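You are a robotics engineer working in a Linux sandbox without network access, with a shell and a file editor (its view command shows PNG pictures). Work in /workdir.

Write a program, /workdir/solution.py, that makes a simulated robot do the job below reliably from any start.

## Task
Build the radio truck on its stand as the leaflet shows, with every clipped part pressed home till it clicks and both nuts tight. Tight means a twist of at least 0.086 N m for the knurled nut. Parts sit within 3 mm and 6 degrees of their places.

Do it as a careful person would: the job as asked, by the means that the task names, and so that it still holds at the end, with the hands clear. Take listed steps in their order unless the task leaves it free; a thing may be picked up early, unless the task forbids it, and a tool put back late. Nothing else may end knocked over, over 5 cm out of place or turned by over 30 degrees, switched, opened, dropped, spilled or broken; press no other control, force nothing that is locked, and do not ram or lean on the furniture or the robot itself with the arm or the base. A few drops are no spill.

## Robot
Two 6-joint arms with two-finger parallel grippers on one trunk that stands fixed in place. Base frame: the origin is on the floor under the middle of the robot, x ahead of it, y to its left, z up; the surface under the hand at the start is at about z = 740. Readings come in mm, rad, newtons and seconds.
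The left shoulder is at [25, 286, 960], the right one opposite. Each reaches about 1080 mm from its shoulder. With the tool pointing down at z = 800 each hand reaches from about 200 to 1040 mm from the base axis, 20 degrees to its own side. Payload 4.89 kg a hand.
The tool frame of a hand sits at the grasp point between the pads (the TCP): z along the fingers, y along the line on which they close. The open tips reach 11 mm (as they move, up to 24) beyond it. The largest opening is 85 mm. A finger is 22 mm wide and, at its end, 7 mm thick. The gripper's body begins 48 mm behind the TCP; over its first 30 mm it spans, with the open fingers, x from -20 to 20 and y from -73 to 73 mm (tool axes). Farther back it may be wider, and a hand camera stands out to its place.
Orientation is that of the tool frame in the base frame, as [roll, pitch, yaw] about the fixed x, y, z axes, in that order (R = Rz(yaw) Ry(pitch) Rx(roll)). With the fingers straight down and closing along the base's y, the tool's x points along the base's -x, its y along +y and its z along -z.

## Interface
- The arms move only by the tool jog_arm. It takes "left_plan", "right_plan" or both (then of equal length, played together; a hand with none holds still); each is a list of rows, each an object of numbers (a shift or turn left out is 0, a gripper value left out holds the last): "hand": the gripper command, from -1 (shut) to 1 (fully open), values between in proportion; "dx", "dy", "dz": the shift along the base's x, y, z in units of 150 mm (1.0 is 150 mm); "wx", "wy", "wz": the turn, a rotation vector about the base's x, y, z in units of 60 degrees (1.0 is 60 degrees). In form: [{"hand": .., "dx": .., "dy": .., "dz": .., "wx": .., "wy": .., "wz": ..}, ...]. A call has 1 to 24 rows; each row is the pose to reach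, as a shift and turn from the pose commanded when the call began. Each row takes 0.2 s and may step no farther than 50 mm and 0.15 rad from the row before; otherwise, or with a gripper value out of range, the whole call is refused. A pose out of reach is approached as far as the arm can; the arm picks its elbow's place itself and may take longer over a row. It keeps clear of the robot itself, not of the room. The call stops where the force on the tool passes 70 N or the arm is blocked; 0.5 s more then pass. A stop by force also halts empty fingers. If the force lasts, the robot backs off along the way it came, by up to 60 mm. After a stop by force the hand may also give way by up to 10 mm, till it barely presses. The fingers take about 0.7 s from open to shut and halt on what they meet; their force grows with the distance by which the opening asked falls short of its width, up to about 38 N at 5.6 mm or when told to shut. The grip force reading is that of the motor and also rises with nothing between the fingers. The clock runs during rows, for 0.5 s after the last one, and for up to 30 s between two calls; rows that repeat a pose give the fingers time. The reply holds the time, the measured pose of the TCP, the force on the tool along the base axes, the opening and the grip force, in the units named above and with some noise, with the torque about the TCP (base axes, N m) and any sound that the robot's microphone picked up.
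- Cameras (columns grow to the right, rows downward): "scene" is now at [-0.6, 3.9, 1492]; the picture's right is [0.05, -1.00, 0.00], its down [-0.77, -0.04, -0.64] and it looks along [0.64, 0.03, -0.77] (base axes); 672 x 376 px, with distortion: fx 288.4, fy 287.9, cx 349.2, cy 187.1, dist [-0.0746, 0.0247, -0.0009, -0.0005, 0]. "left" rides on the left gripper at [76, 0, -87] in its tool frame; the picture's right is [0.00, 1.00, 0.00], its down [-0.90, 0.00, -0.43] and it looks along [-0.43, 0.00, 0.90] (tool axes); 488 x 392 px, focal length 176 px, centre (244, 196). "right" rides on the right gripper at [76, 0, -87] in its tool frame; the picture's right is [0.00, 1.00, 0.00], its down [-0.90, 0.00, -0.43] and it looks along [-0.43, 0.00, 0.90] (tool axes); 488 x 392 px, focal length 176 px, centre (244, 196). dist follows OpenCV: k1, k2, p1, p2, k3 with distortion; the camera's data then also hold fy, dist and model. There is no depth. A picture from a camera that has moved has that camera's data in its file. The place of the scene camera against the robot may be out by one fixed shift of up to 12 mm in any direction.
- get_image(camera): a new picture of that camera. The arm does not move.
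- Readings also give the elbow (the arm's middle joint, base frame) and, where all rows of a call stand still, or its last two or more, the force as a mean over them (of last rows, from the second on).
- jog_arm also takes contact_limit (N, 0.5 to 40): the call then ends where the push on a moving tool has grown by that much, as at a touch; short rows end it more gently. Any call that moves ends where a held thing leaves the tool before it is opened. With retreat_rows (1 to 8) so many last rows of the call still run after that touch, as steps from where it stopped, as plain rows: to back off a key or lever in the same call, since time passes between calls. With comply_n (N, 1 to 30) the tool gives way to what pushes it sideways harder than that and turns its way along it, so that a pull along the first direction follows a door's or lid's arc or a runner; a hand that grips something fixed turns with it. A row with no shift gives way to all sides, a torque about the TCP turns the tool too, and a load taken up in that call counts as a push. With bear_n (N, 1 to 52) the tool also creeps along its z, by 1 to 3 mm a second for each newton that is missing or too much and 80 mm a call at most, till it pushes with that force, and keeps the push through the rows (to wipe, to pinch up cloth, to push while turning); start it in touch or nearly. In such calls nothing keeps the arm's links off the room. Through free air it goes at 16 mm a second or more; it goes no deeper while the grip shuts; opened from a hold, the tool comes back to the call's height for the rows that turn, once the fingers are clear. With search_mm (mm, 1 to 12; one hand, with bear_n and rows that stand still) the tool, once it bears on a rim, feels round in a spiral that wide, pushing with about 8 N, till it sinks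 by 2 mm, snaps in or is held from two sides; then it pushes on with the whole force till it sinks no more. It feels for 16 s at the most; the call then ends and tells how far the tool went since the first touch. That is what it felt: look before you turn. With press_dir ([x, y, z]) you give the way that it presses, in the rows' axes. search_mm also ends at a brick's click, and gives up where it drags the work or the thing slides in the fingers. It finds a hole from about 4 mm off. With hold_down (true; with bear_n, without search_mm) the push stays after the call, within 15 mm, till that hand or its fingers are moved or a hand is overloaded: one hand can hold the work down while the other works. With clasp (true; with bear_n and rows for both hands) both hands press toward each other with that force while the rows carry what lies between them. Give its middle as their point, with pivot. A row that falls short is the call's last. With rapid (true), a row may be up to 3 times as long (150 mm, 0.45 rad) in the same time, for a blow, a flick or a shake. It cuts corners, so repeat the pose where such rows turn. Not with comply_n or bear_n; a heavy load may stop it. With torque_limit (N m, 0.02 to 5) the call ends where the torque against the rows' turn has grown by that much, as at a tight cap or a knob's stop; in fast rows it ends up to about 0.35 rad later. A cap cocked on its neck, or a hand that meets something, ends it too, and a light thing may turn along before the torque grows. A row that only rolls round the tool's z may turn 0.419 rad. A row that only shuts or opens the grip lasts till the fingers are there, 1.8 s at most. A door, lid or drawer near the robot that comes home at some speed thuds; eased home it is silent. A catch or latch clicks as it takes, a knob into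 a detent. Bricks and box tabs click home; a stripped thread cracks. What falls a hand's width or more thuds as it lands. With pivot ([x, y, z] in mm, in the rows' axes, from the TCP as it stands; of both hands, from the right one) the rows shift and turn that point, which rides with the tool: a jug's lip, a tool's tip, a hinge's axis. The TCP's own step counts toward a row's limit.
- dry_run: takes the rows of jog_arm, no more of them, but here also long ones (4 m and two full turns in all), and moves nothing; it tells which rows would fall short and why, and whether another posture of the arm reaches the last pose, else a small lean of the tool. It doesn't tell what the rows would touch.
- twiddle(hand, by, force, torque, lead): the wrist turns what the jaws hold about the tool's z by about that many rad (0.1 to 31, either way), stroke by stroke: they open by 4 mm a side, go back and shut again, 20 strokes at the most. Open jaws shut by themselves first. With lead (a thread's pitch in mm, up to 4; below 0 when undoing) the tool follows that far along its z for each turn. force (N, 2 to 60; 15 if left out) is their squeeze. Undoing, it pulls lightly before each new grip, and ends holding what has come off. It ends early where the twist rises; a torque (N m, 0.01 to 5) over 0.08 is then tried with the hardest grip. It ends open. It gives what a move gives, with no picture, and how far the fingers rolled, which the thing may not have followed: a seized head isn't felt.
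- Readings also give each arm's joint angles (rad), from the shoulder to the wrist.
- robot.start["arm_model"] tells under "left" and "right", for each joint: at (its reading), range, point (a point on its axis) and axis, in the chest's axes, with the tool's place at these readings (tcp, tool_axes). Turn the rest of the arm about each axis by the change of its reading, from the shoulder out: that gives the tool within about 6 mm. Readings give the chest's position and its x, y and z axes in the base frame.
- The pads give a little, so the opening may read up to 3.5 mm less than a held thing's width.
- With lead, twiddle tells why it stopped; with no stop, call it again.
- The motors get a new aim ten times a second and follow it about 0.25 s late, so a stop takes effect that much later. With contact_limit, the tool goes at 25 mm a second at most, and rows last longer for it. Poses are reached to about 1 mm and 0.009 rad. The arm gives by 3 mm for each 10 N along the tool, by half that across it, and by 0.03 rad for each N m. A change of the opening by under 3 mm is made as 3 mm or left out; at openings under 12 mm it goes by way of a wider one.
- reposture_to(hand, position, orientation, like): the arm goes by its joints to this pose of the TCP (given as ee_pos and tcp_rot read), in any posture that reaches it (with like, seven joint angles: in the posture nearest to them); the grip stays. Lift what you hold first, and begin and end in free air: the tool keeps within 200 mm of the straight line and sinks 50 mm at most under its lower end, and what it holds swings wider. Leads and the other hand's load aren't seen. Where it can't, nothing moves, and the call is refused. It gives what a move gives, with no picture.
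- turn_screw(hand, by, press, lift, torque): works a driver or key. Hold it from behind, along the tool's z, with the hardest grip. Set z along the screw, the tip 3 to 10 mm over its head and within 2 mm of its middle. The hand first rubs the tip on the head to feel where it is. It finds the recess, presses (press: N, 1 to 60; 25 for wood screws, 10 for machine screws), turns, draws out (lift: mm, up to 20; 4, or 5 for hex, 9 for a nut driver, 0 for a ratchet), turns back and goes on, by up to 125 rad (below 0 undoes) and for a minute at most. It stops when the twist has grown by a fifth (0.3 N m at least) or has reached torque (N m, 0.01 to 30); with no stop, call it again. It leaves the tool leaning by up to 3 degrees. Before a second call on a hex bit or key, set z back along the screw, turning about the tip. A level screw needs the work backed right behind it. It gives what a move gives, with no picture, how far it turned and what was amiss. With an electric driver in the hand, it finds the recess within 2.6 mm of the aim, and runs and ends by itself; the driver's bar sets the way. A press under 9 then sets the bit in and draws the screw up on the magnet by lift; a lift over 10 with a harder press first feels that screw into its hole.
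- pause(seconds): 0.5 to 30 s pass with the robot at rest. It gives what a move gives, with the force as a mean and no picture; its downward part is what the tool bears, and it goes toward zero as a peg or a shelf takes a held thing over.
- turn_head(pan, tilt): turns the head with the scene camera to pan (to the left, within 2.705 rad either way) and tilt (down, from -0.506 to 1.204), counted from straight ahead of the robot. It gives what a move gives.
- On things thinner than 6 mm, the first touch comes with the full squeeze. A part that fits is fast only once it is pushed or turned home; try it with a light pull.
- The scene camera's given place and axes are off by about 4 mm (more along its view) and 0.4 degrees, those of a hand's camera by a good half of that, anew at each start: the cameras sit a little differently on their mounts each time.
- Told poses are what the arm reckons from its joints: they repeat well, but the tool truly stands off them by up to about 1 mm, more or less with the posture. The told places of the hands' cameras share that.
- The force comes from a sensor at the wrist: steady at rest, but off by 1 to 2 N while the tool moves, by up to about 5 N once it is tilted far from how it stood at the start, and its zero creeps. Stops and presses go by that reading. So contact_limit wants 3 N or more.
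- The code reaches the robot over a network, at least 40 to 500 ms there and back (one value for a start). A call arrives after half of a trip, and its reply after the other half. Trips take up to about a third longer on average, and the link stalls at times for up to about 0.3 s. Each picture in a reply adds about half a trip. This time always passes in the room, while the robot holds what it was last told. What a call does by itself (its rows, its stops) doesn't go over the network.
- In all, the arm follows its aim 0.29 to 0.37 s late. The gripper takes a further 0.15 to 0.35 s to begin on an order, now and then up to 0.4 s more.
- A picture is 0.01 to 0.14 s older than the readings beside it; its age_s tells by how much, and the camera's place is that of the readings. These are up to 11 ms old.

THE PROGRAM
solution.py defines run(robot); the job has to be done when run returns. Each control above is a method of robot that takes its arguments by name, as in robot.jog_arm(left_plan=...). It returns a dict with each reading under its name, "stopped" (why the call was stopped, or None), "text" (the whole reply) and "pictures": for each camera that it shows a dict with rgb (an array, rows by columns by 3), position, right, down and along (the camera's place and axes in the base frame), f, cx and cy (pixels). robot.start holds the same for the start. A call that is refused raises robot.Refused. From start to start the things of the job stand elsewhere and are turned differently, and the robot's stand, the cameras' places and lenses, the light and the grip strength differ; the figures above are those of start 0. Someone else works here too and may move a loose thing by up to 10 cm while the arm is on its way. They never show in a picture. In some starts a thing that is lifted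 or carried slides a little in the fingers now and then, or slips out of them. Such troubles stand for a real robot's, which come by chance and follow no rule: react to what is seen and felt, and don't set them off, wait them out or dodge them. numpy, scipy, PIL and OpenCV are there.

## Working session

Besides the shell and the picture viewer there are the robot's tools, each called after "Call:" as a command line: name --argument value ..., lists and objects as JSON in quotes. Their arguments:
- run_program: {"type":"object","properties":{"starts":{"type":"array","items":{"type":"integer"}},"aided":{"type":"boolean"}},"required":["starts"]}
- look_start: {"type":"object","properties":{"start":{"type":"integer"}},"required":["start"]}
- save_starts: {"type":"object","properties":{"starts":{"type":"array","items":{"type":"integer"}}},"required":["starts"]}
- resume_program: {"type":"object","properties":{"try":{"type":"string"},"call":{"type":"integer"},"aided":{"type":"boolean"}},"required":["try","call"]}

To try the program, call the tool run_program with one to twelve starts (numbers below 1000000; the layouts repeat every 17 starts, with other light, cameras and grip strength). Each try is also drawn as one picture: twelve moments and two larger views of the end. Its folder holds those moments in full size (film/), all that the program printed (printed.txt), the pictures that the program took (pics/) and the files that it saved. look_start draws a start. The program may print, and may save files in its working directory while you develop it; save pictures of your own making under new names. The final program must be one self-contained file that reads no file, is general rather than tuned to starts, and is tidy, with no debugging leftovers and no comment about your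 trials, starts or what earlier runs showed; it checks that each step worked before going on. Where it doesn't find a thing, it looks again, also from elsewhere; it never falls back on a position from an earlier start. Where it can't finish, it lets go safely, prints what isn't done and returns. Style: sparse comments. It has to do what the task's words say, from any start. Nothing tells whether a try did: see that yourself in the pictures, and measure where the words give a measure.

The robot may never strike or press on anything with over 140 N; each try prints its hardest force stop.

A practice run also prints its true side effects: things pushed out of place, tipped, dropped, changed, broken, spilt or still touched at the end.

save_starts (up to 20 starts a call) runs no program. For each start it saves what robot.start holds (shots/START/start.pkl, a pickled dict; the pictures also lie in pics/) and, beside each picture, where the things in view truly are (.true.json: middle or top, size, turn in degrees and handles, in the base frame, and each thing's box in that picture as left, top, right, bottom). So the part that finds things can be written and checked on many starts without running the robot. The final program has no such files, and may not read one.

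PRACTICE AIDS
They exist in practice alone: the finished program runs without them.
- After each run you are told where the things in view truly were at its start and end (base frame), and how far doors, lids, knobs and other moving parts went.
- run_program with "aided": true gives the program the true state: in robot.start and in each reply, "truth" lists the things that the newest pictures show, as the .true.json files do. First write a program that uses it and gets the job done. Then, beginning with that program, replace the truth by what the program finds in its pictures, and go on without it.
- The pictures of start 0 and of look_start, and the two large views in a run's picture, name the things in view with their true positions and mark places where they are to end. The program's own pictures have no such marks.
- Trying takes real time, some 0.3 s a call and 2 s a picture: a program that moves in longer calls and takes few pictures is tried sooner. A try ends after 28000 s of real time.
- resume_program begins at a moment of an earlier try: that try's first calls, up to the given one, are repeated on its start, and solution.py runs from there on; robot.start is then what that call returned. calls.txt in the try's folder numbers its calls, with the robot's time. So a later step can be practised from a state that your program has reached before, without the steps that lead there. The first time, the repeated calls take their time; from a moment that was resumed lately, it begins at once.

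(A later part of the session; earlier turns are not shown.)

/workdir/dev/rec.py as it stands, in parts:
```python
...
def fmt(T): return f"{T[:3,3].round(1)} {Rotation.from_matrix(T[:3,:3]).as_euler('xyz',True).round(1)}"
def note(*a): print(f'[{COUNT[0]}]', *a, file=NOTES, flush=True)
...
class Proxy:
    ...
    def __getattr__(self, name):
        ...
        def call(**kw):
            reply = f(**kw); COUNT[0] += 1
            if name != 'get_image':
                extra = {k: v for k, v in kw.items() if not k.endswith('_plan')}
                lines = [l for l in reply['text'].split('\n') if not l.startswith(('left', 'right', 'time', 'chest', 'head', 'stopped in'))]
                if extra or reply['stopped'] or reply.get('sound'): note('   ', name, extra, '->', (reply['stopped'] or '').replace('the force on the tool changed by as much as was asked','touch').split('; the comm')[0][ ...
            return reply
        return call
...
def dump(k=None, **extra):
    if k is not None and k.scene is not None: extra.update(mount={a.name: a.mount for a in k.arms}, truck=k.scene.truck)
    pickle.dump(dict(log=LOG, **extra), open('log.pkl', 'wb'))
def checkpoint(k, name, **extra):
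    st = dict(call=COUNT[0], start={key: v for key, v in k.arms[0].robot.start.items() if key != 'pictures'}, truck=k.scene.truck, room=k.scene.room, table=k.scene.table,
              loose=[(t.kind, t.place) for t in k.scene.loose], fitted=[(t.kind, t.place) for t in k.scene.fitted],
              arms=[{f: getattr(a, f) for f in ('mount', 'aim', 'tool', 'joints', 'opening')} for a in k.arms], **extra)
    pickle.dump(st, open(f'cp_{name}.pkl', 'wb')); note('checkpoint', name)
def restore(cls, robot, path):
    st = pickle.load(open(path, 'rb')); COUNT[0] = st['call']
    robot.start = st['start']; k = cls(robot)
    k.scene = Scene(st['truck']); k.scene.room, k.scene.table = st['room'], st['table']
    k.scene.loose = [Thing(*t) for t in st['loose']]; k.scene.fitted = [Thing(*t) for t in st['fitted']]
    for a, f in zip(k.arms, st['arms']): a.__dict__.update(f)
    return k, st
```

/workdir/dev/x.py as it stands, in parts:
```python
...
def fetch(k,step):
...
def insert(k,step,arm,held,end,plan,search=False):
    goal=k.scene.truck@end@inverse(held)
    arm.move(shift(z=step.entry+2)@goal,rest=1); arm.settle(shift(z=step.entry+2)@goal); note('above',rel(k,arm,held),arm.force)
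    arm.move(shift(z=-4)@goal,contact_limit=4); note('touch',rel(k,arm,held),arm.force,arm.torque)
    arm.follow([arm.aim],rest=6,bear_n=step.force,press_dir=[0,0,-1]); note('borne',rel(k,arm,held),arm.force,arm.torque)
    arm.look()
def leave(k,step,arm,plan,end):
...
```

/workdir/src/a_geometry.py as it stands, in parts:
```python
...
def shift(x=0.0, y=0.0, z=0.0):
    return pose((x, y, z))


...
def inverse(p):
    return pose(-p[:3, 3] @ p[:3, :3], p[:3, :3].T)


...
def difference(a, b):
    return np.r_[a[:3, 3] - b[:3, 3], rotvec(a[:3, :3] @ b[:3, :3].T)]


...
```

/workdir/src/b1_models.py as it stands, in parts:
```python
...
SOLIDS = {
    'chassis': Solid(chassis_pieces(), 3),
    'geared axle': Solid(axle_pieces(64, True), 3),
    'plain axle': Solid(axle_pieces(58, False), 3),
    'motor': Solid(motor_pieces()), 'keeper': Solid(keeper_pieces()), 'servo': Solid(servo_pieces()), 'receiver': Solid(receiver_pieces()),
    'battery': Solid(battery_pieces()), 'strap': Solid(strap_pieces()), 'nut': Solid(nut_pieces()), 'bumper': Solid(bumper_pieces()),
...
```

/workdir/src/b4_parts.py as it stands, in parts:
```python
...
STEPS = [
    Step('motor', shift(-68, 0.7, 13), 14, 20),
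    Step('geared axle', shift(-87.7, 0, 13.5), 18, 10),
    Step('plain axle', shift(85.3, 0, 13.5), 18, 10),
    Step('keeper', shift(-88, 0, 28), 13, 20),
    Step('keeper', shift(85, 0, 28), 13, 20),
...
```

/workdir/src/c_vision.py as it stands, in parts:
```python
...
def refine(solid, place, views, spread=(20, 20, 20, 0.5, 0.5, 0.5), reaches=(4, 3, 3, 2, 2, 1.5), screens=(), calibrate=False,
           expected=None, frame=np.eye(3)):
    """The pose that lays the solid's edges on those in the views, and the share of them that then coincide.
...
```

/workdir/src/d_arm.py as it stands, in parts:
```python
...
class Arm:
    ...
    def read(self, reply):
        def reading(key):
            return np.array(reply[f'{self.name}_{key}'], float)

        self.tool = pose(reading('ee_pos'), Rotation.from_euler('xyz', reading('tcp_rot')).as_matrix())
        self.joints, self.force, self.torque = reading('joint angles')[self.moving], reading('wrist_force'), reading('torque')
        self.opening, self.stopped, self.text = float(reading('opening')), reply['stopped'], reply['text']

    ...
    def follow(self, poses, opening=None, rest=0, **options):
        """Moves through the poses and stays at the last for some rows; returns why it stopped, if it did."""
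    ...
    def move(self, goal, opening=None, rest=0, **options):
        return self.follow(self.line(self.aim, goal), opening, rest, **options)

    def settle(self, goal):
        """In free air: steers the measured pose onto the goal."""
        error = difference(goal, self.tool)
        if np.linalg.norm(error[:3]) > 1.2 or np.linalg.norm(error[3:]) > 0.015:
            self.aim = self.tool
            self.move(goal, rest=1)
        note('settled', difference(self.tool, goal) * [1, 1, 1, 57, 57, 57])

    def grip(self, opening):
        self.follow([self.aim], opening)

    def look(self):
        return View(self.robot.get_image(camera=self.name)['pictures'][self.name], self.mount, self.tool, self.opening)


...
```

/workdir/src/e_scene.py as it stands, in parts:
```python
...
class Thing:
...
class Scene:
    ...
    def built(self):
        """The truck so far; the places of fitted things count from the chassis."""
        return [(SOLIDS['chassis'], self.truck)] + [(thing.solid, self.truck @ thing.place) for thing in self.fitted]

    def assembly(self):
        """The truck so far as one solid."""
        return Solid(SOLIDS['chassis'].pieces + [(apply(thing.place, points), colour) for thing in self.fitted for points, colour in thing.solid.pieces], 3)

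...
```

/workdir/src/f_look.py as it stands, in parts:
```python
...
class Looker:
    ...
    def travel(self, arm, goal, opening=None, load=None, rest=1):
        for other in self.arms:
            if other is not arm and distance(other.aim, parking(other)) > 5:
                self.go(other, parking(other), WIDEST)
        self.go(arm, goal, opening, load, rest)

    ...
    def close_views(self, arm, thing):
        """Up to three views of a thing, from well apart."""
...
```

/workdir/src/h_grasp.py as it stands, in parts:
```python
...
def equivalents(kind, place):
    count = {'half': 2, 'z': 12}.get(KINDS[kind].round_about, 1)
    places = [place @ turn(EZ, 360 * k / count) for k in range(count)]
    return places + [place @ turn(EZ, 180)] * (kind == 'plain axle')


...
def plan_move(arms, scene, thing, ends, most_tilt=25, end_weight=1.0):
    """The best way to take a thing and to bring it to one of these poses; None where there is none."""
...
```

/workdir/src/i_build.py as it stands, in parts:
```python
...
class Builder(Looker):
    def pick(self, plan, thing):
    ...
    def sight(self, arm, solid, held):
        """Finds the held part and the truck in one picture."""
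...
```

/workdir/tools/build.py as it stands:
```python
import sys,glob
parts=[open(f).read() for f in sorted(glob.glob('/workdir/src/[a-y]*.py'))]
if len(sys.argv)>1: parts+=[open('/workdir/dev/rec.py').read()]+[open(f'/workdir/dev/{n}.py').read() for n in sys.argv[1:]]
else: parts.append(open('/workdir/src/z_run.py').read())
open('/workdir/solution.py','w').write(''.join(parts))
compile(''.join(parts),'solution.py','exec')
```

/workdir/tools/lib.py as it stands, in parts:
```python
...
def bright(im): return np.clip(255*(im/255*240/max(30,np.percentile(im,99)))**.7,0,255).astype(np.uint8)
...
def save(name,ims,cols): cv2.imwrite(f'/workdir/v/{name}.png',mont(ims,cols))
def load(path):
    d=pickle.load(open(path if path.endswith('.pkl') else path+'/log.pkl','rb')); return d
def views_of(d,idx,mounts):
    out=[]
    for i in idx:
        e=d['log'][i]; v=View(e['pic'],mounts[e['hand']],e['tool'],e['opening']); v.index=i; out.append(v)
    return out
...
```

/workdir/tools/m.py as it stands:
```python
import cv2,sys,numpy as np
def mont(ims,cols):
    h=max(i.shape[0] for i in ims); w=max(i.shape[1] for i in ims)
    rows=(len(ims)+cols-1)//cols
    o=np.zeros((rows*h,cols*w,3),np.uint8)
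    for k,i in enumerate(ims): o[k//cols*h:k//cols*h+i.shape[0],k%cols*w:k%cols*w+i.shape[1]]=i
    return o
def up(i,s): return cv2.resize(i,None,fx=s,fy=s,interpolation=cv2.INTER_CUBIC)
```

Call:
resume_program --try "017_start0" --call 483

```text
start 0: the program ran to its end; ended at 1297 s after 20 calls; force stops 0; side effects: none; picture: runs/018_start0/film.png
truly, at the start (base frame, mm): geared axle middle [643.0, 257.0, 784.0], turned -7.0 degrees; plain axle middle [546.0, 477.0, 778.0], turned -17.0 degrees; battery pack middle [450.0, 255.0, 762.0], turned 134.0 degrees; battery strap middle [750.0, 391.0, 760.0], turned -97.0 degrees; truck body middle [783.0, -307.0, 780.0], turned -119.0 degrees; truck motor middle [472.0, 368.0, 766.0], turned 88.0 degrees; axle keeper middle [499.0, 95.0, 766.0], turned 31.0 degrees; axle keeper middle [467.0, 470.0, 759.0], turned 171.0 degrees; steering servo middle [427.0, 333.0, 755.0], turned 109.0 degrees; receiver middle [429.0, 75.0, 748.0], turned 174.0 degrees; knurled nut middle [406.0, -38.0, 746.0], turned 69.0 degrees; knurled nut middle [639.0, -17.0, 760.0], turned 81.0 degrees; bumper middle [559.0, -204.0, 762.0], turned 159.0 degrees; bumper middle [449.0, -282.0, 760.0], turned -71.0 degrees; post stopper middle [640.0, -230.0, 761.0], turned 103.0 degrees; post stopper middle [495.0, -32.0, 761.0], turned 117.0 degrees
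truly, at the end (base frame, mm): geared axle middle [581.0, 128.0, 794.0], turned -89.0 degrees; plain axle middle [584.0, -45.0, 794.0], turned -89.0 degrees; battery pack middle [583.0, 48.0, 790.0], turned 91.0 degrees; battery strap middle [583.0, 48.0, 806.0], turned 91.0 degrees; truck body middle [583.0, 40.0, 831.0], turned -89.0 degrees; axle keeper middle [584.0, -45.0, 809.0], turned 90.0 degrees; steering servo middle [567.0, -15.0, 796.0], turned -90.0 degrees; receiver middle [598.0, -15.0, 789.0], turned 91.0 degrees; knurled nut middle [639.0, -17.0, 760.0], turned 81.0 degrees; bumper middle [582.0, 169.0, 789.0], turned 91.0 degrees; bumper middle [584.0, -89.0, 789.0], turned 91.0 degrees; post stopper middle [640.0, -230.0, 761.0], turned 103.0 degrees; post stopper middle [495.0, -32.0, 761.0], turned 117.0 degrees; spoiler middle [567.0, -285.0, 771.0], turned 113.0 degrees; lamp bar middle [579.0, -430.0, 746.0], turned 144.0 degrees; aerial tube middle [600.0, -215.0, 818.0], turned -90.0 degrees
```

```bash
cd /workdir && cat runs/018_start0/notes.txt | cut -c1-260; cat > /tmp/v1.py <<'E'
exec(open('/workdir/tools/lib.py').read())
d=load(sys.argv[1]); idx=[int(a) for a in sys.argv[2].split(',')]
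vs=views_of(d,idx,d['mount'])
save('a',[up(bright(v.rgb[...,::-1]),1.4) for v in vs],2)
E
python /tmp/v1.py runs/018_start0 1,2,3,4
```

```text
[483] ===== body right [ 2.7  0.  25.5] [180.  20.   0.] 4.4 0.4
[484] settled [ 0.22 -0.46  0.56  0.06 -0.33  0.07]
[485] hover 0 [ 0.27 -0.31  0.11 -0.1   0.11  0.16] 0.45 (0.8510996029691006, 0.09417136414881623)
[487]     jog_arm {'contact_limit': 6} ->  | 
[487] at [-0.69 -0.8  -0.29  0.03 -0.38 -0.07] [0.6 0.3 0.3]
[488] gripped 56.9 56 [-0.1 -0.1  0.4]
[491] sight 1 held [ 0.88  0.04 -0.03 -0.36  0.1  -0.07] 0.49 truck [-0.4   0.03  0.01 -0.    0.    0.16] 0.83
[492] settled [-0.65 -0.35 -0.17 -0.03 -0.42 -0.12]
[492] above [ 0.3 -0.5 75.8] [ 0.4 -0.  -0.1] [ 0.1  0.7 -0.7]
[493]     jog_arm {'contact_limit': 4} -> stopped in row 1 (right hand): touch | 
[493] touch [-0.2  0.6 44.2] [ 0.4  0.  -0.1] [-0.3  0.6  1. ] [-0.1  -0.08 -0.04]
[494]     jog_arm {'bear_n': 10, 'press_dir': [0, 0, -1]} ->  | 
[494] borne [-0.3  0.6 44.2] [ 0.4  0.  -0.1] [-2.6 -0.4 10.7] [-0.13  0.03 -0.03]
[496] released [583.2  36.8 850.6] [-179.3   20.2  -89.5] [-0.1  0.3  0.2]
[497]   off aim [ 0.   -0.6  -4.8  -0.06 -0.    0.  ] [-0.1  0.3 -0.2]
[503] result [3, 4, 5] [-0.6  0.5 45.3] [0.1 0.1 0.1] 0.61 truck [582.9  39.6 780.4] [ -0.1   0.  -89.5]
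[503] checkpoint 14
```

View /workdir/v/a.png

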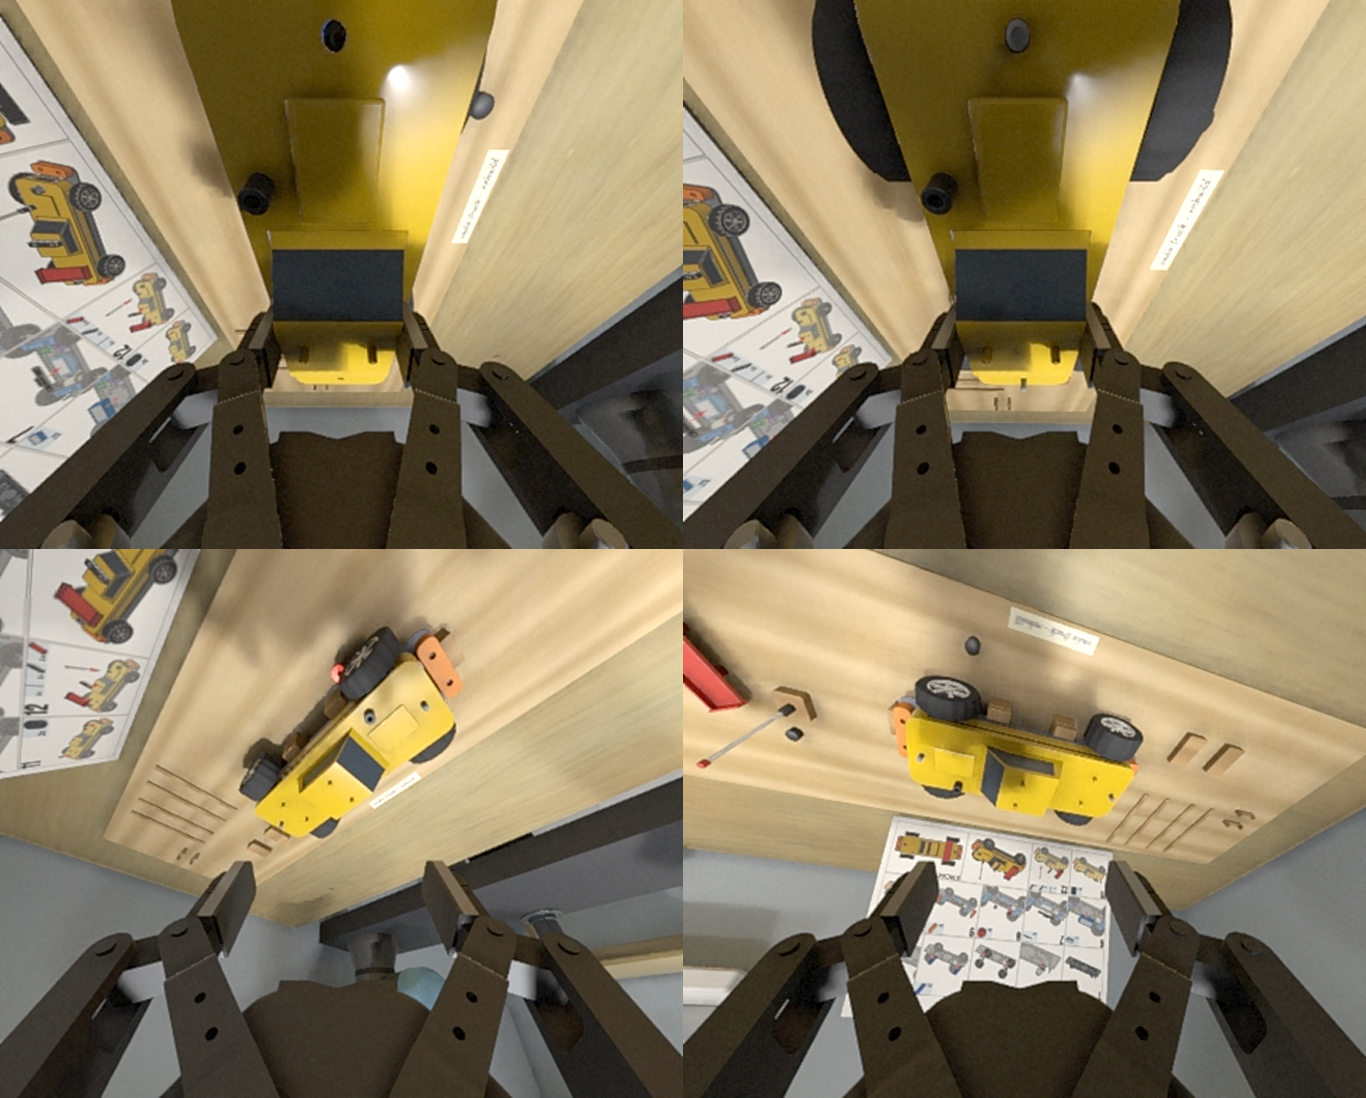

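```bash
cd /workdir && cat > dev/e2.py <<'E'
def run(robot):
    now=robot.start
    robot=Proxy(robot); k,st=restore(Builder,robot,'/workdir/runs/018_start0/cp_14.pkl')
    for a in k.arms: a.aim=a.tool
    try:
        for i in (14,15,16,18):
            step=STEPS[i]
            arm,held,end,plan=fetch(k,step)
            insert(k,step,arm,held,end,plan)
            leave(k,step,arm,plan,end)
            checkpoint(k,str(i+1))
    finally:
        dump(k)
E
python tools/build.py x e2
```

```text
(no output)
```

Call:
resume_program --try "018_start0" --call 503

```text
start 0: the program ran to its end; ended at 1509 s after 82 calls; force stops 0; side effects: none; picture: runs/019_start0/film.png
truly, at the start (base frame, mm): geared axle middle [643.0, 257.0, 784.0], turned -7.0 degrees; plain axle middle [546.0, 477.0, 778.0], turned -17.0 degrees; battery pack middle [450.0, 255.0, 762.0], turned 134.0 degrees; battery strap middle [750.0, 391.0, 760.0], turned -97.0 degrees; truck body middle [783.0, -307.0, 780.0], turned -119.0 degrees; truck motor middle [472.0, 368.0, 766.0], turned 88.0 degrees; axle keeper middle [499.0, 95.0, 766.0], turned 31.0 degrees; axle keeper middle [467.0, 470.0, 759.0], turned 171.0 degrees; steering servo middle [427.0, 333.0, 755.0], turned 109.0 degrees; receiver middle [429.0, 75.0, 748.0], turned 174.0 degrees; knurled nut middle [406.0, -38.0, 746.0], turned 69.0 degrees; knurled nut middle [639.0, -17.0, 760.0], turned 81.0 degrees; bumper middle [559.0, -204.0, 762.0], turned 159.0 degrees; bumper middle [449.0, -282.0, 760.0], turned -71.0 degrees; post stopper middle [640.0, -230.0, 761.0], turned 103.0 degrees; post stopper middle [495.0, -32.0, 761.0], turned 117.0 degrees
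truly, at the end (base frame, mm): geared axle middle [582.0, 128.0, 794.0], turned -89.0 degrees; plain axle middle [583.0, -45.0, 794.0], turned -89.0 degrees; battery pack middle [583.0, 48.0, 790.0], turned 91.0 degrees; battery strap middle [583.0, 48.0, 806.0], turned 90.0 degrees; truck body middle [584.0, 40.0, 831.0], turned -90.0 degrees; axle keeper middle [584.0, -45.0, 809.0], turned 90.0 degrees; steering servo middle [567.0, -15.0, 796.0], turned -90.0 degrees; receiver middle [598.0, -15.0, 789.0], turned 91.0 degrees; knurled nut middle [639.0, -17.0, 760.0], turned 81.0 degrees; bumper middle [582.0, 169.0, 789.0], turned 91.0 degrees; bumper middle [584.0, -89.0, 789.0], turned 91.0 degrees; post stopper middle [584.0, -64.0, 832.0], turned 43.0 degrees; post stopper middle [583.0, 146.0, 834.0], turned 148.0 degrees; spoiler middle [583.0, 116.0, 842.0], turned -90.0 degrees; aerial tube middle [611.0, -26.0, 888.0], turned -88.0 degrees; truck chassis middle [583.0, 40.0, 806.0], turned -90.0 degrees
```

```bash
cd /workdir && cat runs/019_start0/notes.txt | cut -c1-220; tail -3 runs/019_start0/printed.txt | cut -c1-300
```

```text
[503] ===== stopper right [ 0.   0.  21.5] [180.   0.   0.] 1.3 0.8
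[504] settled [ 0.9  -0.4  -0.08 -0.38  0.   -0.2 ]
[505] hover 0 [ 0.55 -0.17  0.02 -0.01 -0.02  0.01] 0.59 (0.47841628959276017, 0.0)
[507]     jog_arm {'contact_limit': 6} ->  | 
[507] at [ 0.9  -0.5   0.52 -0.38  0.   -0.2 ] [0.5 0.5 1.4]
[508] gripped 13.7 14 [0.5 0.2 1.4]
[511] sight 1 held [-0.42  0.01 -0.1   0.02 -0.27 -0.  ] 0.68 truck [ 0.69  0.15  0.15 -0.02  0.03  0.01] 0.5
[512] settled [ 0.16 -0.06  0.1  -0.09 -0.44 -0.07]
[512] above [-105.9    0.3   62.8] [  0.3   0.3 -60.1] [0.  0.1 0.6]
[513]     jog_arm {'contact_limit': 4} -> stopped in row 1 (right hand): touch | 
[513] touch [-106.     0.2   52.9] [  0.3   0.3 -60.1] [-0.1 -0.2  1.6] [ 0.01  0.   -0.01]
[514]     jog_arm {'bear_n': 20, 'press_dir': [0, 0, -1]} ->  | 
[514] borne [-106.1    0.4   52.5] [  0.5   0.2 -60.1] [-2.8 -2.9 18.2] [-0.07  0.11 -0.01]
[516] released [583.7 146.3 854.4] [-179.6   -0.4 -149.6] [0.4 0.1 1. ]
[517]   off aim [ 0.   -0.2  -9.4  -0.12  0.2   0.  ] [0.2 0.6 0. ]
[523] result [3, 4, 5] [-106.     0.5   52.5] [  0.3   2.5 -60.2] 0.65 truck [583.3  39.7 780.9] [ -0.1   0.  -89.7]
[523] checkpoint 15
[523] ===== stopper right [-2.5  0.  21.5] [180.   0.   0.] 2.2 1.3
[525] settled [ 0.23 -0.05  0.12  0.29  0.09 -0.17]
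[526] hover 6 [ 0.18 -0.23  0.   -0.01 -0.03  0.  ] 0.65 (0.32146118721461187, 0.0)
[528]     jog_arm {'contact_limit': 6} ->  | 
[528] at [ 0.53 -0.15  0.12  0.29  0.09 -0.17] [ 0.1 -0.1  0.3]
[529] gripped 14.0 14 [0.1 0.2 0.9]
[532] sight 7 held [-0.39  0.    0.03 -0.01  0.42 -0.  ] 0.65 truck [ 0.15 -0.13  0.15 -0.01 -0.   -0.04] 0.47
[533] settled [ 0.27 -0.19  0.01  0.15 -0.19 -0.27]
[533] above [104.1   0.3  62.7] [ -0.2  -0.1 179.7] [0.4 0.2 1.2]
[534]     jog_arm {'contact_limit': 4} -> stopped in row 1 (right hand): touch | 
[534] touch [104.1   0.2  59.7] [ -0.1  -0.1 179.7] [-0.1  0.3  1.2] [ 0.   -0.01 -0.01]
[535]     jog_arm {'bear_n': 20, 'press_dir': [0, 0, -1]} ->  | 
[535] borne [104.    0.5  59.2] [ -0.2  -0.3 179.8] [-4.7 -2.8 20.5] [0.01 0.18 0.01]
[537]   off aim [-0.6  0.1 -8.7  0.   0.   0. ] [-0.1  0.   0.8]
[537] released [584.  -66.8 853.2] [179.9   0.2  90.1] [-0.1  0.   0.8]
[538]   off aim [-0.2  0.2 -8.6  0.   0.   0. ] [ 0.5  0.2 -0.2]
[544] result [9, 10, 11] [103.9  -0.2  51.2] [  -0.1   -1.  -179.9] 0.69 truck [583.3  39.6 781.3] [ -0.1  -0.  -89.6]
[544] checkpoint 16
[544] ===== aerial right [ 7.3  0.  29.2] [180. -20. 180.] 5.5 25.9
[545] settled [ 0.03 -0.33  0.12 -0.13 -0.2   0.24]
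[546] hover 12 [ 0.39 -0.1   0.   -0.02 -0.01 -0.01] 0.74 (0.4360377358490566, 0.0)
[548]     jog_arm {'contact_limit': 6} ->  | 
[548] at [ 0.21 -0.18  0.42 -0.13 -0.2   0.24] [ 1.2 -1.   1.1]
[549] gripped 8.6 7 [ 1.  -1.2  1.1]
[552] sight 13 held [-0.74 -0.02 -0.57 -0.29  0.49 -0.11] 0.53 truck [0.04 0.23 0.15 0.03 0.01 0.04] 0.47
[553] settled [ 0.24  0.24  0.11  0.   -0.26  0.02]
[553] above [65.8 27.4 65.1] [ -0.1  -0.2 120. ] [ 0.7 -1.3  0.9]
[554]     jog_arm {'contact_limit': 4} -> stopped in row 1 (right hand): touch | 
[554] touch [65.7 27.9 58.7] [ -0.1  -0.2 120. ] [ 0.8 -0.4  3. ] [ 0.09  0.03 -0.06]
[555]     jog_arm {'bear_n': 20, 'press_dir': [0, 0, -1]} ->  | heard: snap, pop
[555] borne [65.8 29.6 55.6] [ -0.2  -0.3 120.1] [ 3.1 -2.1 20.3] [ 0.05  0.15 -0.04]
[557] released [618.9 -22.3 866.6] [-179.6  -19.4 -149.7] [ 0.9 -0.6  1.3]
[558]   off aim [-2.5  -0.6  -8.4   0.06  0.1  -0.04] [ 0.5 -0.5  0.6]
[564] result [15, 16, 17] [65.6 27.3 55.3] [ -0.   -0.4 119.8] 0.74 truck [583.3  39.7 781.2] [ -0.1   0.  -89.7]
[564] checkpoint 17
[564] ===== spoiler right [ 0.   0.  38.7] [180.   0.  90.] 2.5 0.3
[565] settled [-0.02  0.23  0.02 -0.1  -0.02 -0.11]
[566] hover 18 [-0.06 -0.17 -0.09  0.02  0.27  0.21] 0.74 (0.8985622119815669, 0.03165865384615384)
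[568]     jog_arm {'contact_limit': 6} ->  | 
[568] at [ 0.13  0.18  0.41  0.    0.02 -0.11] [0.2 0.  0.5]
[569] gripped 29.9 30 [ 0.2 -0.2  0.7]
[573] sight 19 held [-0.72  0.01  0.93 -0.47 -0.09 -0.21] 0.64 truck [-0.74 -0.29  0.    0.03 -0.03  0.15] 0.53
[574] settled [ 0.6  -0.37  0.3  -0.04  0.25  0.08]
[574] above [-75.6   0.4  54.3] [-0.3 -0.   0.1] [ 0.6 -0.1  0.2]
[575]     jog_arm {'contact_limit': 4} -> stopped in row 1 (right hand): touch | 
[575] touch [-75.9   0.2  51.8] [-0.3 -0.   0.1] [ 0.3  0.1 -0.3] [-0.02  0.03 -0.01]
[576]     jog_arm {'bear_n': 20, 'press_dir': [0, 0, -1]} ->  | heard: snap
[576] borne [-76.3   0.4  44.1] [-0.3  0.1  0.1] [-3.2 -2.6 18.6] [-0.14  0.28 -0.02]
[578] released [583.4 115.3 865.4] [-179.4    0.3    0.2] [0.6 0.3 0.6]
[579]   off aim [-0.1  -0.1  -9.9   0.    0.   -0.11] [ 0.4  0.6 -0.4]
[585] result [21, 22, 23] [-76.7   0.6  45.3] [ 0.3  1.5 -0. ] 0.55 truck [583.3  39.8 781.3] [ -0.1   0.1 -89.7]
[585] checkpoint 19
```

```bash
cd /workdir && ls runs/019_start0 runs/019_start0/film; sed -n '510,516p;533,538p;553,558p' runs/019_start0/calls.txt | cut -c1-400; ls pics | head; ls runs/00[2-5]*/
```

```text
runs/019_start0:
calls.txt
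cp_15.pkl
cp_16.pkl
cp_17.pkl
cp_19.pkl
film
film.png
log.pkl
notes.txt
pics
printed.txt
solution.py

runs/019_start0/film:
00_1249s.png
01_1249s.png
02_1315s.png
03_1315s.png
04_1315s.png
05_1386s.png
06_1386s.png
07_1460s.png
08_1460s.png
09_1460s.png
10_1509s.png
11_1509s.png
510 1312.9 s jog_arm
511 1313.3 s get_image
512 1315.5 s jog_arm
513 1317.3 s jog_arm
514 1319.8 s jog_arm
515 1320.3 s get_image
516 1322.9 s jog_arm
533 1364.8 s jog_arm
534 1366.3 s jog_arm
535 1368.8 s jog_arm
536 1369.3 s get_image
537 1371.4 s jog_arm
538 1373.1 s jog_arm
553 1434.9 s jog_arm
554 1436.6 s jog_arm
555 1439.2 s jog_arm
556 1439.6 s get_image
557 1442.7 s jog_arm
558 1444.4 s jog_arm
runs/002_start1/:
pics

runs/003_start0/:
calls.txt
film
film.png
log.pkl
pics
printed.txt
solution.py

runs/004_start0/:
calls.txt
film
film.png
log.pkl
pics
printed.txt
solution.py

runs/005_start0/:
calls.txt
film
film.png
log.pkl
pics
printed.txt
solution.py
```

```bash
cd /workdir && python /tmp/v1.py runs/019_start0 15,16,17,21,22,23
```

```text
(no output)
```

View /workdir/v/a.png

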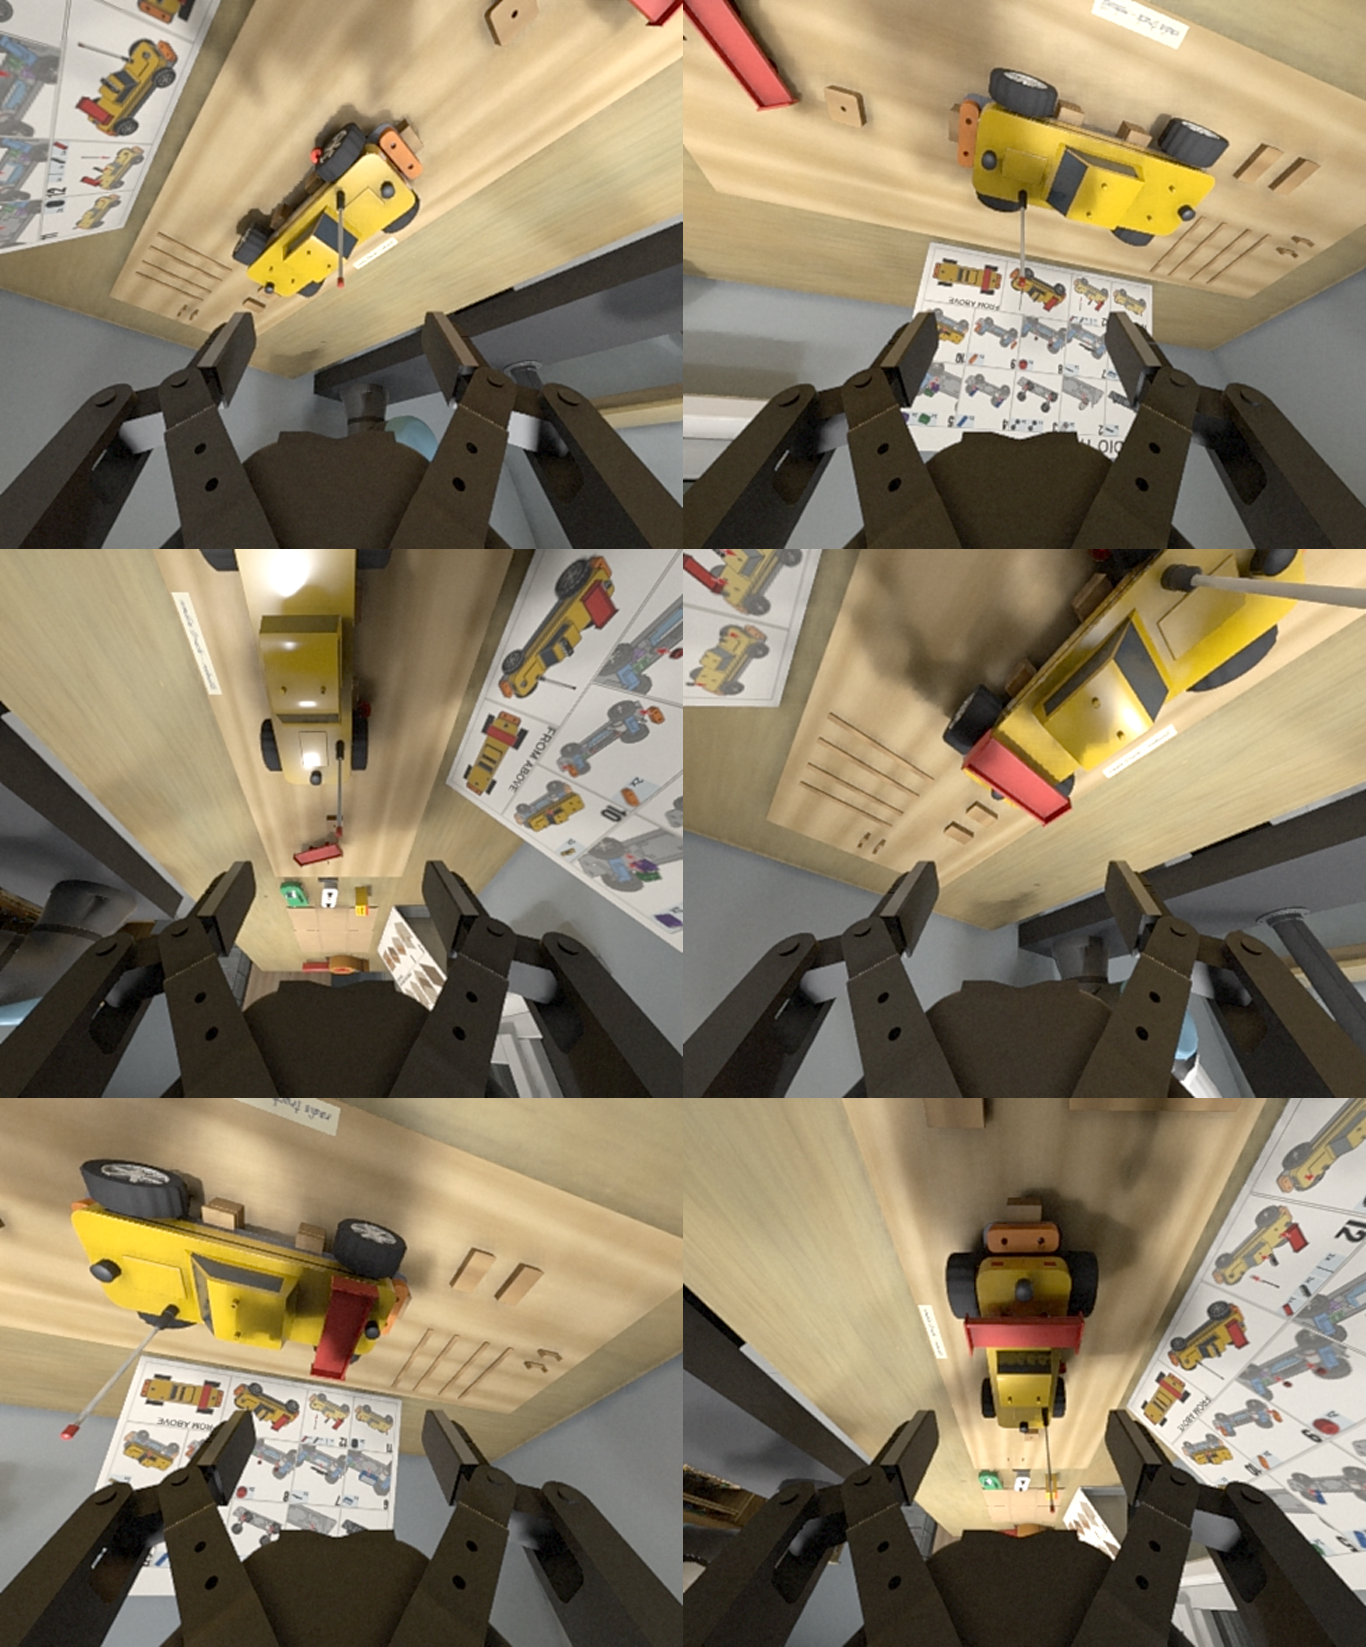

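```bash
cd /workdir && python - <<'E'
s=open('dev/rec.py').read()
a=s.index("            if name != 'get_image':"); b=s.index("            return reply")
s=s[:a]+'''            extra = {k: v for k, v in kw.items() if not k.endswith('_plan') and k not in ('camera', 'press_dir')}
            lines = [l for l in reply['text'].split('\\n') if l and not l.startswith(('left', 'right', 'time', 'chest', 'head', 'stopped in', 'truth'))]
            if name == 'get_image': lines = [l for l in lines if 'heard' in l]
            if reply['stopped'] or lines: note('   ', name, extra, '->', (reply['stopped'] or '').replace('the force on the tool changed by as much as was asked','touch').split('; the comm')[0][:160], '|', ' '.join(lines)[:300])
'''+s[b:]
open('dev/rec.py','w').write(s)
E
cat > dev/e3.py <<'E'
def run(robot):
    now=robot.start
    robot=Proxy(robot); k,st=restore(Builder,robot,'/workdir/runs/018_start0/cp_14.pkl')
    for a in k.arms: a.read(now); a.aim=a.tool
    arm=k.arms[1]; note([key for key in now if key!='truth'])
    def say(t): note(t,(inverse(k.scene.truck)@arm.tool)[:3,3]-(0,0,21.5),arm.force,arm.opening)
    say('start')
    for f in (22,26,30,35):
        arm.follow([arm.aim],rest=8,bear_n=f,press_dir=[0,0,-1]); say(f)
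    arm.read(robot.pause(seconds=1)); say('pause')
E
python tools/build.py x e3
```

```text
(no output)
```

Call:
resume_program --try "019_start0" --call 514

```text
start 0: the program ran to its end; ended at 1334 s after 5 calls; force stops 0; side effects: truck shell is still touched; truck cap1 is still touched; picture: runs/020_start0/film.png
truly, at the start (base frame, mm): geared axle middle [643.0, 257.0, 784.0], turned -7.0 degrees; plain axle middle [546.0, 477.0, 778.0], turned -17.0 degrees; battery pack middle [450.0, 255.0, 762.0], turned 134.0 degrees; battery strap middle [750.0, 391.0, 760.0], turned -97.0 degrees; truck body middle [783.0, -307.0, 780.0], turned -119.0 degrees; truck motor middle [472.0, 368.0, 766.0], turned 88.0 degrees; axle keeper middle [499.0, 95.0, 766.0], turned 31.0 degrees; axle keeper middle [467.0, 470.0, 759.0], turned 171.0 degrees; steering servo middle [427.0, 333.0, 755.0], turned 109.0 degrees; receiver middle [429.0, 75.0, 748.0], turned 174.0 degrees; knurled nut middle [406.0, -38.0, 746.0], turned 69.0 degrees; knurled nut middle [639.0, -17.0, 760.0], turned 81.0 degrees; bumper middle [559.0, -204.0, 762.0], turned 159.0 degrees; bumper middle [449.0, -282.0, 760.0], turned -71.0 degrees; post stopper middle [640.0, -230.0, 761.0], turned 103.0 degrees; post stopper middle [495.0, -32.0, 761.0], turned 117.0 degrees
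truly, at the end (base frame, mm): geared axle middle [582.0, 128.0, 794.0], turned -90.0 degrees; plain axle middle [583.0, -45.0, 794.0], turned -90.0 degrees; truck body middle [584.0, 41.0, 831.0], turned -90.0 degrees; bumper middle [583.0, 169.0, 789.0], turned 90.0 degrees; bumper middle [583.0, -89.0, 789.0], turned 91.0 degrees; post stopper middle [640.0, -230.0, 761.0], turned 103.0 degrees; post stopper middle [583.0, 147.0, 832.0], turned 144.0 degrees; spoiler middle [567.0, -285.0, 771.0], turned 113.0 degrees; aerial tube middle [600.0, -215.0, 818.0], turned -90.0 degrees; truck chassis middle [583.0, 40.0, 806.0], turned -90.0 degrees; truck job board middle [605.0, 40.0, 763.0], turned -90.0 degrees; radio truck leaflet middle [873.0, 72.0, 873.0], turned -90.0 degrees
```

```bash
cd /workdir && cat runs/020_start0/notes.txt | cut -c1-700
```

```text
[503] ['stopped', 'text', 'time', 'left_ee_pos', 'left_tcp_rot', 'left_wrist_force', 'left_mean force', 'left_torque', 'left_opening', 'left_gripper_force', 'left_joint angles', 'left_elbow', 'right_ee_pos', 'right_tcp_rot', 'right_wrist_force', 'right_mean force', 'right_torque', 'right_opening', 'right_gripper_force', 'right_joint angles', 'right_elbow', "right joints allow a turn about the tool's z of", 'chest position', 'chest axes', 'head pan, tilt', 'pictures', 'arm_model']
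[503] start [-106.87    1.79   53.11] [-2.8 -2.9 18.2] 13.7
[504] 22 [-107.17    2.     52.61] [-3.5 -3.1 21.4] 14.0
[505]     jog_arm {'bear_n': 26} ->  | heard: snap
[505] 26 [-107.06    2.5    47.41] [-1.9 -0.9 24.9] 13.7
[506] 30 [-107.16    2.7    47.41] [-3. -2. 31.] 13.7
[507] 35 [-107.26    2.9    47.31] [-3.7 -3.2 34.5] 13.7
[508] pause [-107.26    3.     47.31] [-3.3 -3.1 34.9] 13.7
```

```bash
cd /workdir && cat > dev/e3.py <<'E'
def run(robot):
    now=robot.start
    robot=Proxy(robot); k,st=restore(Builder,robot,'/workdir/runs/019_start0/cp_16.pkl')
    for a in k.arms: a.read(now); a.aim=a.tool
    arm=k.arms[1]; t0=arm.tool
    def say(t): note(t,difference(arm.tool,t0)*[1,1,1,57,57,57],arm.force,arm.torque,arm.opening)
    say('start')
    for f in (4,6,8,10,12,14,16,18):
        arm.follow([arm.aim],rest=4,bear_n=f,press_dir=[0,0,-1]); say(f)
        if 'snap' in arm.text: break
    arm.read(robot.pause(seconds=1)); say('pause')
    arm.grip(12); say('open')
    arm.move(arm.aim@shift(z=-40)); arm.look()
E
python tools/build.py x e3
```

```text
(no output)
```

Call:
resume_program --try "019_start0" --call 554

```text
start 0: the program ran to its end; ended at 1456 s after 10 calls; force stops 0; side effects: none; picture: runs/021_start0/film.png
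truly, at the start (base frame, mm): geared axle middle [643.0, 257.0, 784.0], turned -7.0 degrees; plain axle middle [546.0, 477.0, 778.0], turned -17.0 degrees; battery pack middle [450.0, 255.0, 762.0], turned 134.0 degrees; battery strap middle [750.0, 391.0, 760.0], turned -97.0 degrees; truck body middle [783.0, -307.0, 780.0], turned -119.0 degrees; truck motor middle [472.0, 368.0, 766.0], turned 88.0 degrees; axle keeper middle [499.0, 95.0, 766.0], turned 31.0 degrees; axle keeper middle [467.0, 470.0, 759.0], turned 171.0 degrees; steering servo middle [427.0, 333.0, 755.0], turned 109.0 degrees; receiver middle [429.0, 75.0, 748.0], turned 174.0 degrees; knurled nut middle [406.0, -38.0, 746.0], turned 69.0 degrees; knurled nut middle [639.0, -17.0, 760.0], turned 81.0 degrees; bumper middle [559.0, -204.0, 762.0], turned 159.0 degrees; bumper middle [449.0, -282.0, 760.0], turned -71.0 degrees; post stopper middle [640.0, -230.0, 761.0], turned 103.0 degrees; post stopper middle [495.0, -32.0, 761.0], turned 117.0 degrees
truly, at the end (base frame, mm): geared axle middle [581.0, 128.0, 794.0], turned -89.0 degrees; plain axle middle [583.0, -45.0, 794.0], turned -89.0 degrees; truck body middle [583.0, 40.0, 831.0], turned -90.0 degrees; bumper middle [582.0, 169.0, 789.0], turned 91.0 degrees; bumper middle [584.0, -89.0, 789.0], turned 91.0 degrees; post stopper middle [583.0, -64.0, 832.0], turned 42.0 degrees; post stopper middle [583.0, 146.0, 834.0], turned 148.0 degrees; spoiler middle [567.0, -285.0, 771.0], turned 113.0 degrees; lamp bar middle [579.0, -430.0, 746.0], turned 144.0 degrees; aerial tube middle [610.0, -26.0, 888.0], turned -87.0 degrees; truck chassis middle [583.0, 40.0, 806.0], turned -90.0 degrees; truck job board middle [605.0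, 40.0, 763.0], turned -90.0 degrees; radio truck leaflet middle [873.0, 72.0, 873.0], turned -90.0 degrees
```

```bash
cd /workdir && cat runs/021_start0/notes.txt | cut -c1-300
```

```text
[544] start [0. 0. 0. 0. 0. 0.] [ 0.8 -0.4  3. ] [ 0.09  0.03 -0.06] 8.6
[545] 4 [ 0.1 -0.1 -0.1  0.   0.   0. ] [ 0.9 -0.9  3.4] [ 0.1   0.06 -0.06] 8.6
[546] 6 [-0.2   0.   -0.2  -0.09 -0.05 -0.08] [ 2.8 -0.9  5.6] [ 0.11  0.09 -0.07] 8.6
[547] 8 [-0.1  -0.2  -0.6   0.01 -0.13  0.02] [2.8 1.1 8.1] [ 0.13  0.09 -0.07] 8.6
[548] 10 [ 0.2  -0.1  -0.9  -0.08  0.02  0.02] [ 0.7 -1.5  9.6] [ 0.12  0.21 -0.09] 8.6
[549]     jog_arm {'bear_n': 12} ->  | heard: pop
[549] 12 [ 0.6  -0.3  -1.4   0.1  -0.07  0.04] [ 3.1  0.3 10.7] [ 0.15  0.15 -0.07] 8.6
[550]     jog_arm {'bear_n': 14} ->  | heard: snap
[550] 14 [ 0.8  -0.1  -1.8  -0.09 -0.05 -0.08] [ 2.9 -1.5 11.8] [ 0.12  0.11 -0.06] 8.6
[551] pause [ 1.1  -0.2  -2.4  -0.04 -0.15  0.04] [ 3.3 -1.3 12.1] [ 0.13  0.16 -0.07] 8.6
[552] open [ 1.1  -0.2  -2.1  -0.03  0.05 -0.  ] [ 0.8 -0.9  0.6] [ 0.13  0.04 -0.06] 12.2
[553]   off aim [-1.63 -0.98 -5.82  0.05  0.03  0.1 ] [ 0.9 -1.2  0.7]
```

```bash
cd /workdir && cat > dev/x.py <<'E'
def rel(k,arm,held): return fmt(inverse(k.scene.truck)@arm.tool@held)
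def fetch(k,step,**kw):
    seat=k.scene.truck@step.seat; solid=SOLIDS[step.kind]
    thing=max((t for t in k.scene.loose if t.kind==step.kind),key=lambda t:t.place[2,2])
    t0=time.process_time()
    plan=plan_move(k.arms,k.scene,thing,equivalents(step.kind,seat),**kw)
    note('=====',step.kind,plan.arm.name,fmt(plan.grasp.tool),round(plan.cost,1),round(time.process_time()-t0,1))
    arm=plan.arm; end=inverse(k.scene.truck)@plan.end
    held=k.pick(plan,thing)
    k.travel(arm,k.scene.truck@shift(z=step.entry+8)@end@inverse(held),None,(solid,held),rest=2)
    held=k.sight(arm,solid,held)
    return arm,held,end,plan
def insert(k,step,arm,held,end,plan,forces):
    goal=k.scene.truck@end@inverse(held)
    arm.move(shift(z=step.entry+2)@goal,rest=1); arm.settle(shift(z=step.entry+2)@goal); note('above',rel(k,arm,held),arm.force)
    arm.move(shift(z=-4)@goal,contact_limit=4); note('touch',rel(k,arm,held),arm.force,arm.torque)
    for f in forces:
        arm.follow([arm.aim],rest=4,bear_n=f,press_dir=[0,0,-1]); note('borne',f,rel(k,arm,held),arm.force,arm.torque)
        if 'snap' in arm.text: break
def leave(k,step,arm,plan,end,look=True):
    arm.grip(plan.grasp.width+4); note('released',fmt(arm.tool),arm.force)
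    arm.move(shift(z=50)@arm.aim,rest=1); arm.aim=arm.tool
    if look:
        views=k.close_views(arm,Thing(step.kind,k.scene.truck@end))
        truck,_=refine(k.scene.assembly(),k.scene.truck,views,(2,2,.5,.001,.001,.02),screens=[(SOLIDS[step.kind],k.scene.truck@end)])
        place,sup=refine(SOLIDS[step.kind],truck@end,views,(5,5,5,.1,.1,.1),screens=k.scene.built())
        note('result',[v.index for v in views],fmt(inverse(truck)@place),round(sup,2),'truck',fmt(truck))
        k.scene.truck=truck
    k.scene.fitted.append(Thing(step.kind,end))
E
cat > dev/e2.py <<'E'
def run(robot):
    now=robot.start
    robot=Proxy(robot); k,st=restore(Builder,robot,'/workdir/runs/018_start0/cp_14.pkl')
    for a in k.arms: a.aim=a.tool
    try:
        for i,forces in ((14,range(16,36,2)),(15,range(16,36,2)),(16,range(6,24,2))):
            step=STEPS[i]
            arm,held,end,plan=fetch(k,step)
            insert(k,step,arm,held,end,plan,forces)
            leave(k,step,arm,plan,end,i==16)
            checkpoint(k,str(i+1))
    finally:
        dump(k)
E
python tools/build.py x e2
```

```text
(no output)
```

Call:
resume_program --try "018_start0" --call 503

```text
start 0: the program ran to its end; ended at 1453 s after 63 calls; force stops 0; side effects: none; picture: runs/022_start0/film.png
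truly, at the start (base frame, mm): geared axle middle [643.0, 257.0, 784.0], turned -7.0 degrees; plain axle middle [546.0, 477.0, 778.0], turned -17.0 degrees; battery pack middle [450.0, 255.0, 762.0], turned 134.0 degrees; battery strap middle [750.0, 391.0, 760.0], turned -97.0 degrees; truck body middle [783.0, -307.0, 780.0], turned -119.0 degrees; truck motor middle [472.0, 368.0, 766.0], turned 88.0 degrees; axle keeper middle [499.0, 95.0, 766.0], turned 31.0 degrees; axle keeper middle [467.0, 470.0, 759.0], turned 171.0 degrees; steering servo middle [427.0, 333.0, 755.0], turned 109.0 degrees; receiver middle [429.0, 75.0, 748.0], turned 174.0 degrees; knurled nut middle [406.0, -38.0, 746.0], turned 69.0 degrees; knurled nut middle [639.0, -17.0, 760.0], turned 81.0 degrees; bumper middle [559.0, -204.0, 762.0], turned 159.0 degrees; bumper middle [449.0, -282.0, 760.0], turned -71.0 degrees; post stopper middle [640.0, -230.0, 761.0], turned 103.0 degrees; post stopper middle [495.0, -32.0, 761.0], turned 117.0 degrees
truly, at the end (base frame, mm): geared axle middle [582.0, 128.0, 794.0], turned -90.0 degrees; plain axle middle [582.0, -45.0, 794.0], turned -90.0 degrees; truck body middle [583.0, 40.0, 831.0], turned -90.0 degrees; knurled nut middle [639.0, -17.0, 760.0], turned 81.0 degrees; bumper middle [583.0, 169.0, 789.0], turned 90.0 degrees; bumper middle [583.0, -89.0, 789.0], turned 91.0 degrees; post stopper middle [583.0, -64.0, 832.0], turned 36.0 degrees; post stopper middle [582.0, 146.0, 833.0], turned 144.0 degrees; spoiler middle [567.0, -285.0, 771.0], turned 113.0 degrees; lamp bar middle [579.0, -430.0, 746.0], turned 144.0 degrees; aerial tube middle [610.0, -25.0, 889.0], turned -86.0 degrees; truck chassis middle [583.0,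 40.0, 806.0], turned -90.0 degrees; truck job board middle [605.0, 40.0, 763.0], turned -90.0 degrees; radio truck leaflet middle [873.0, 72.0, 873.0], turned -90.0 degrees
```

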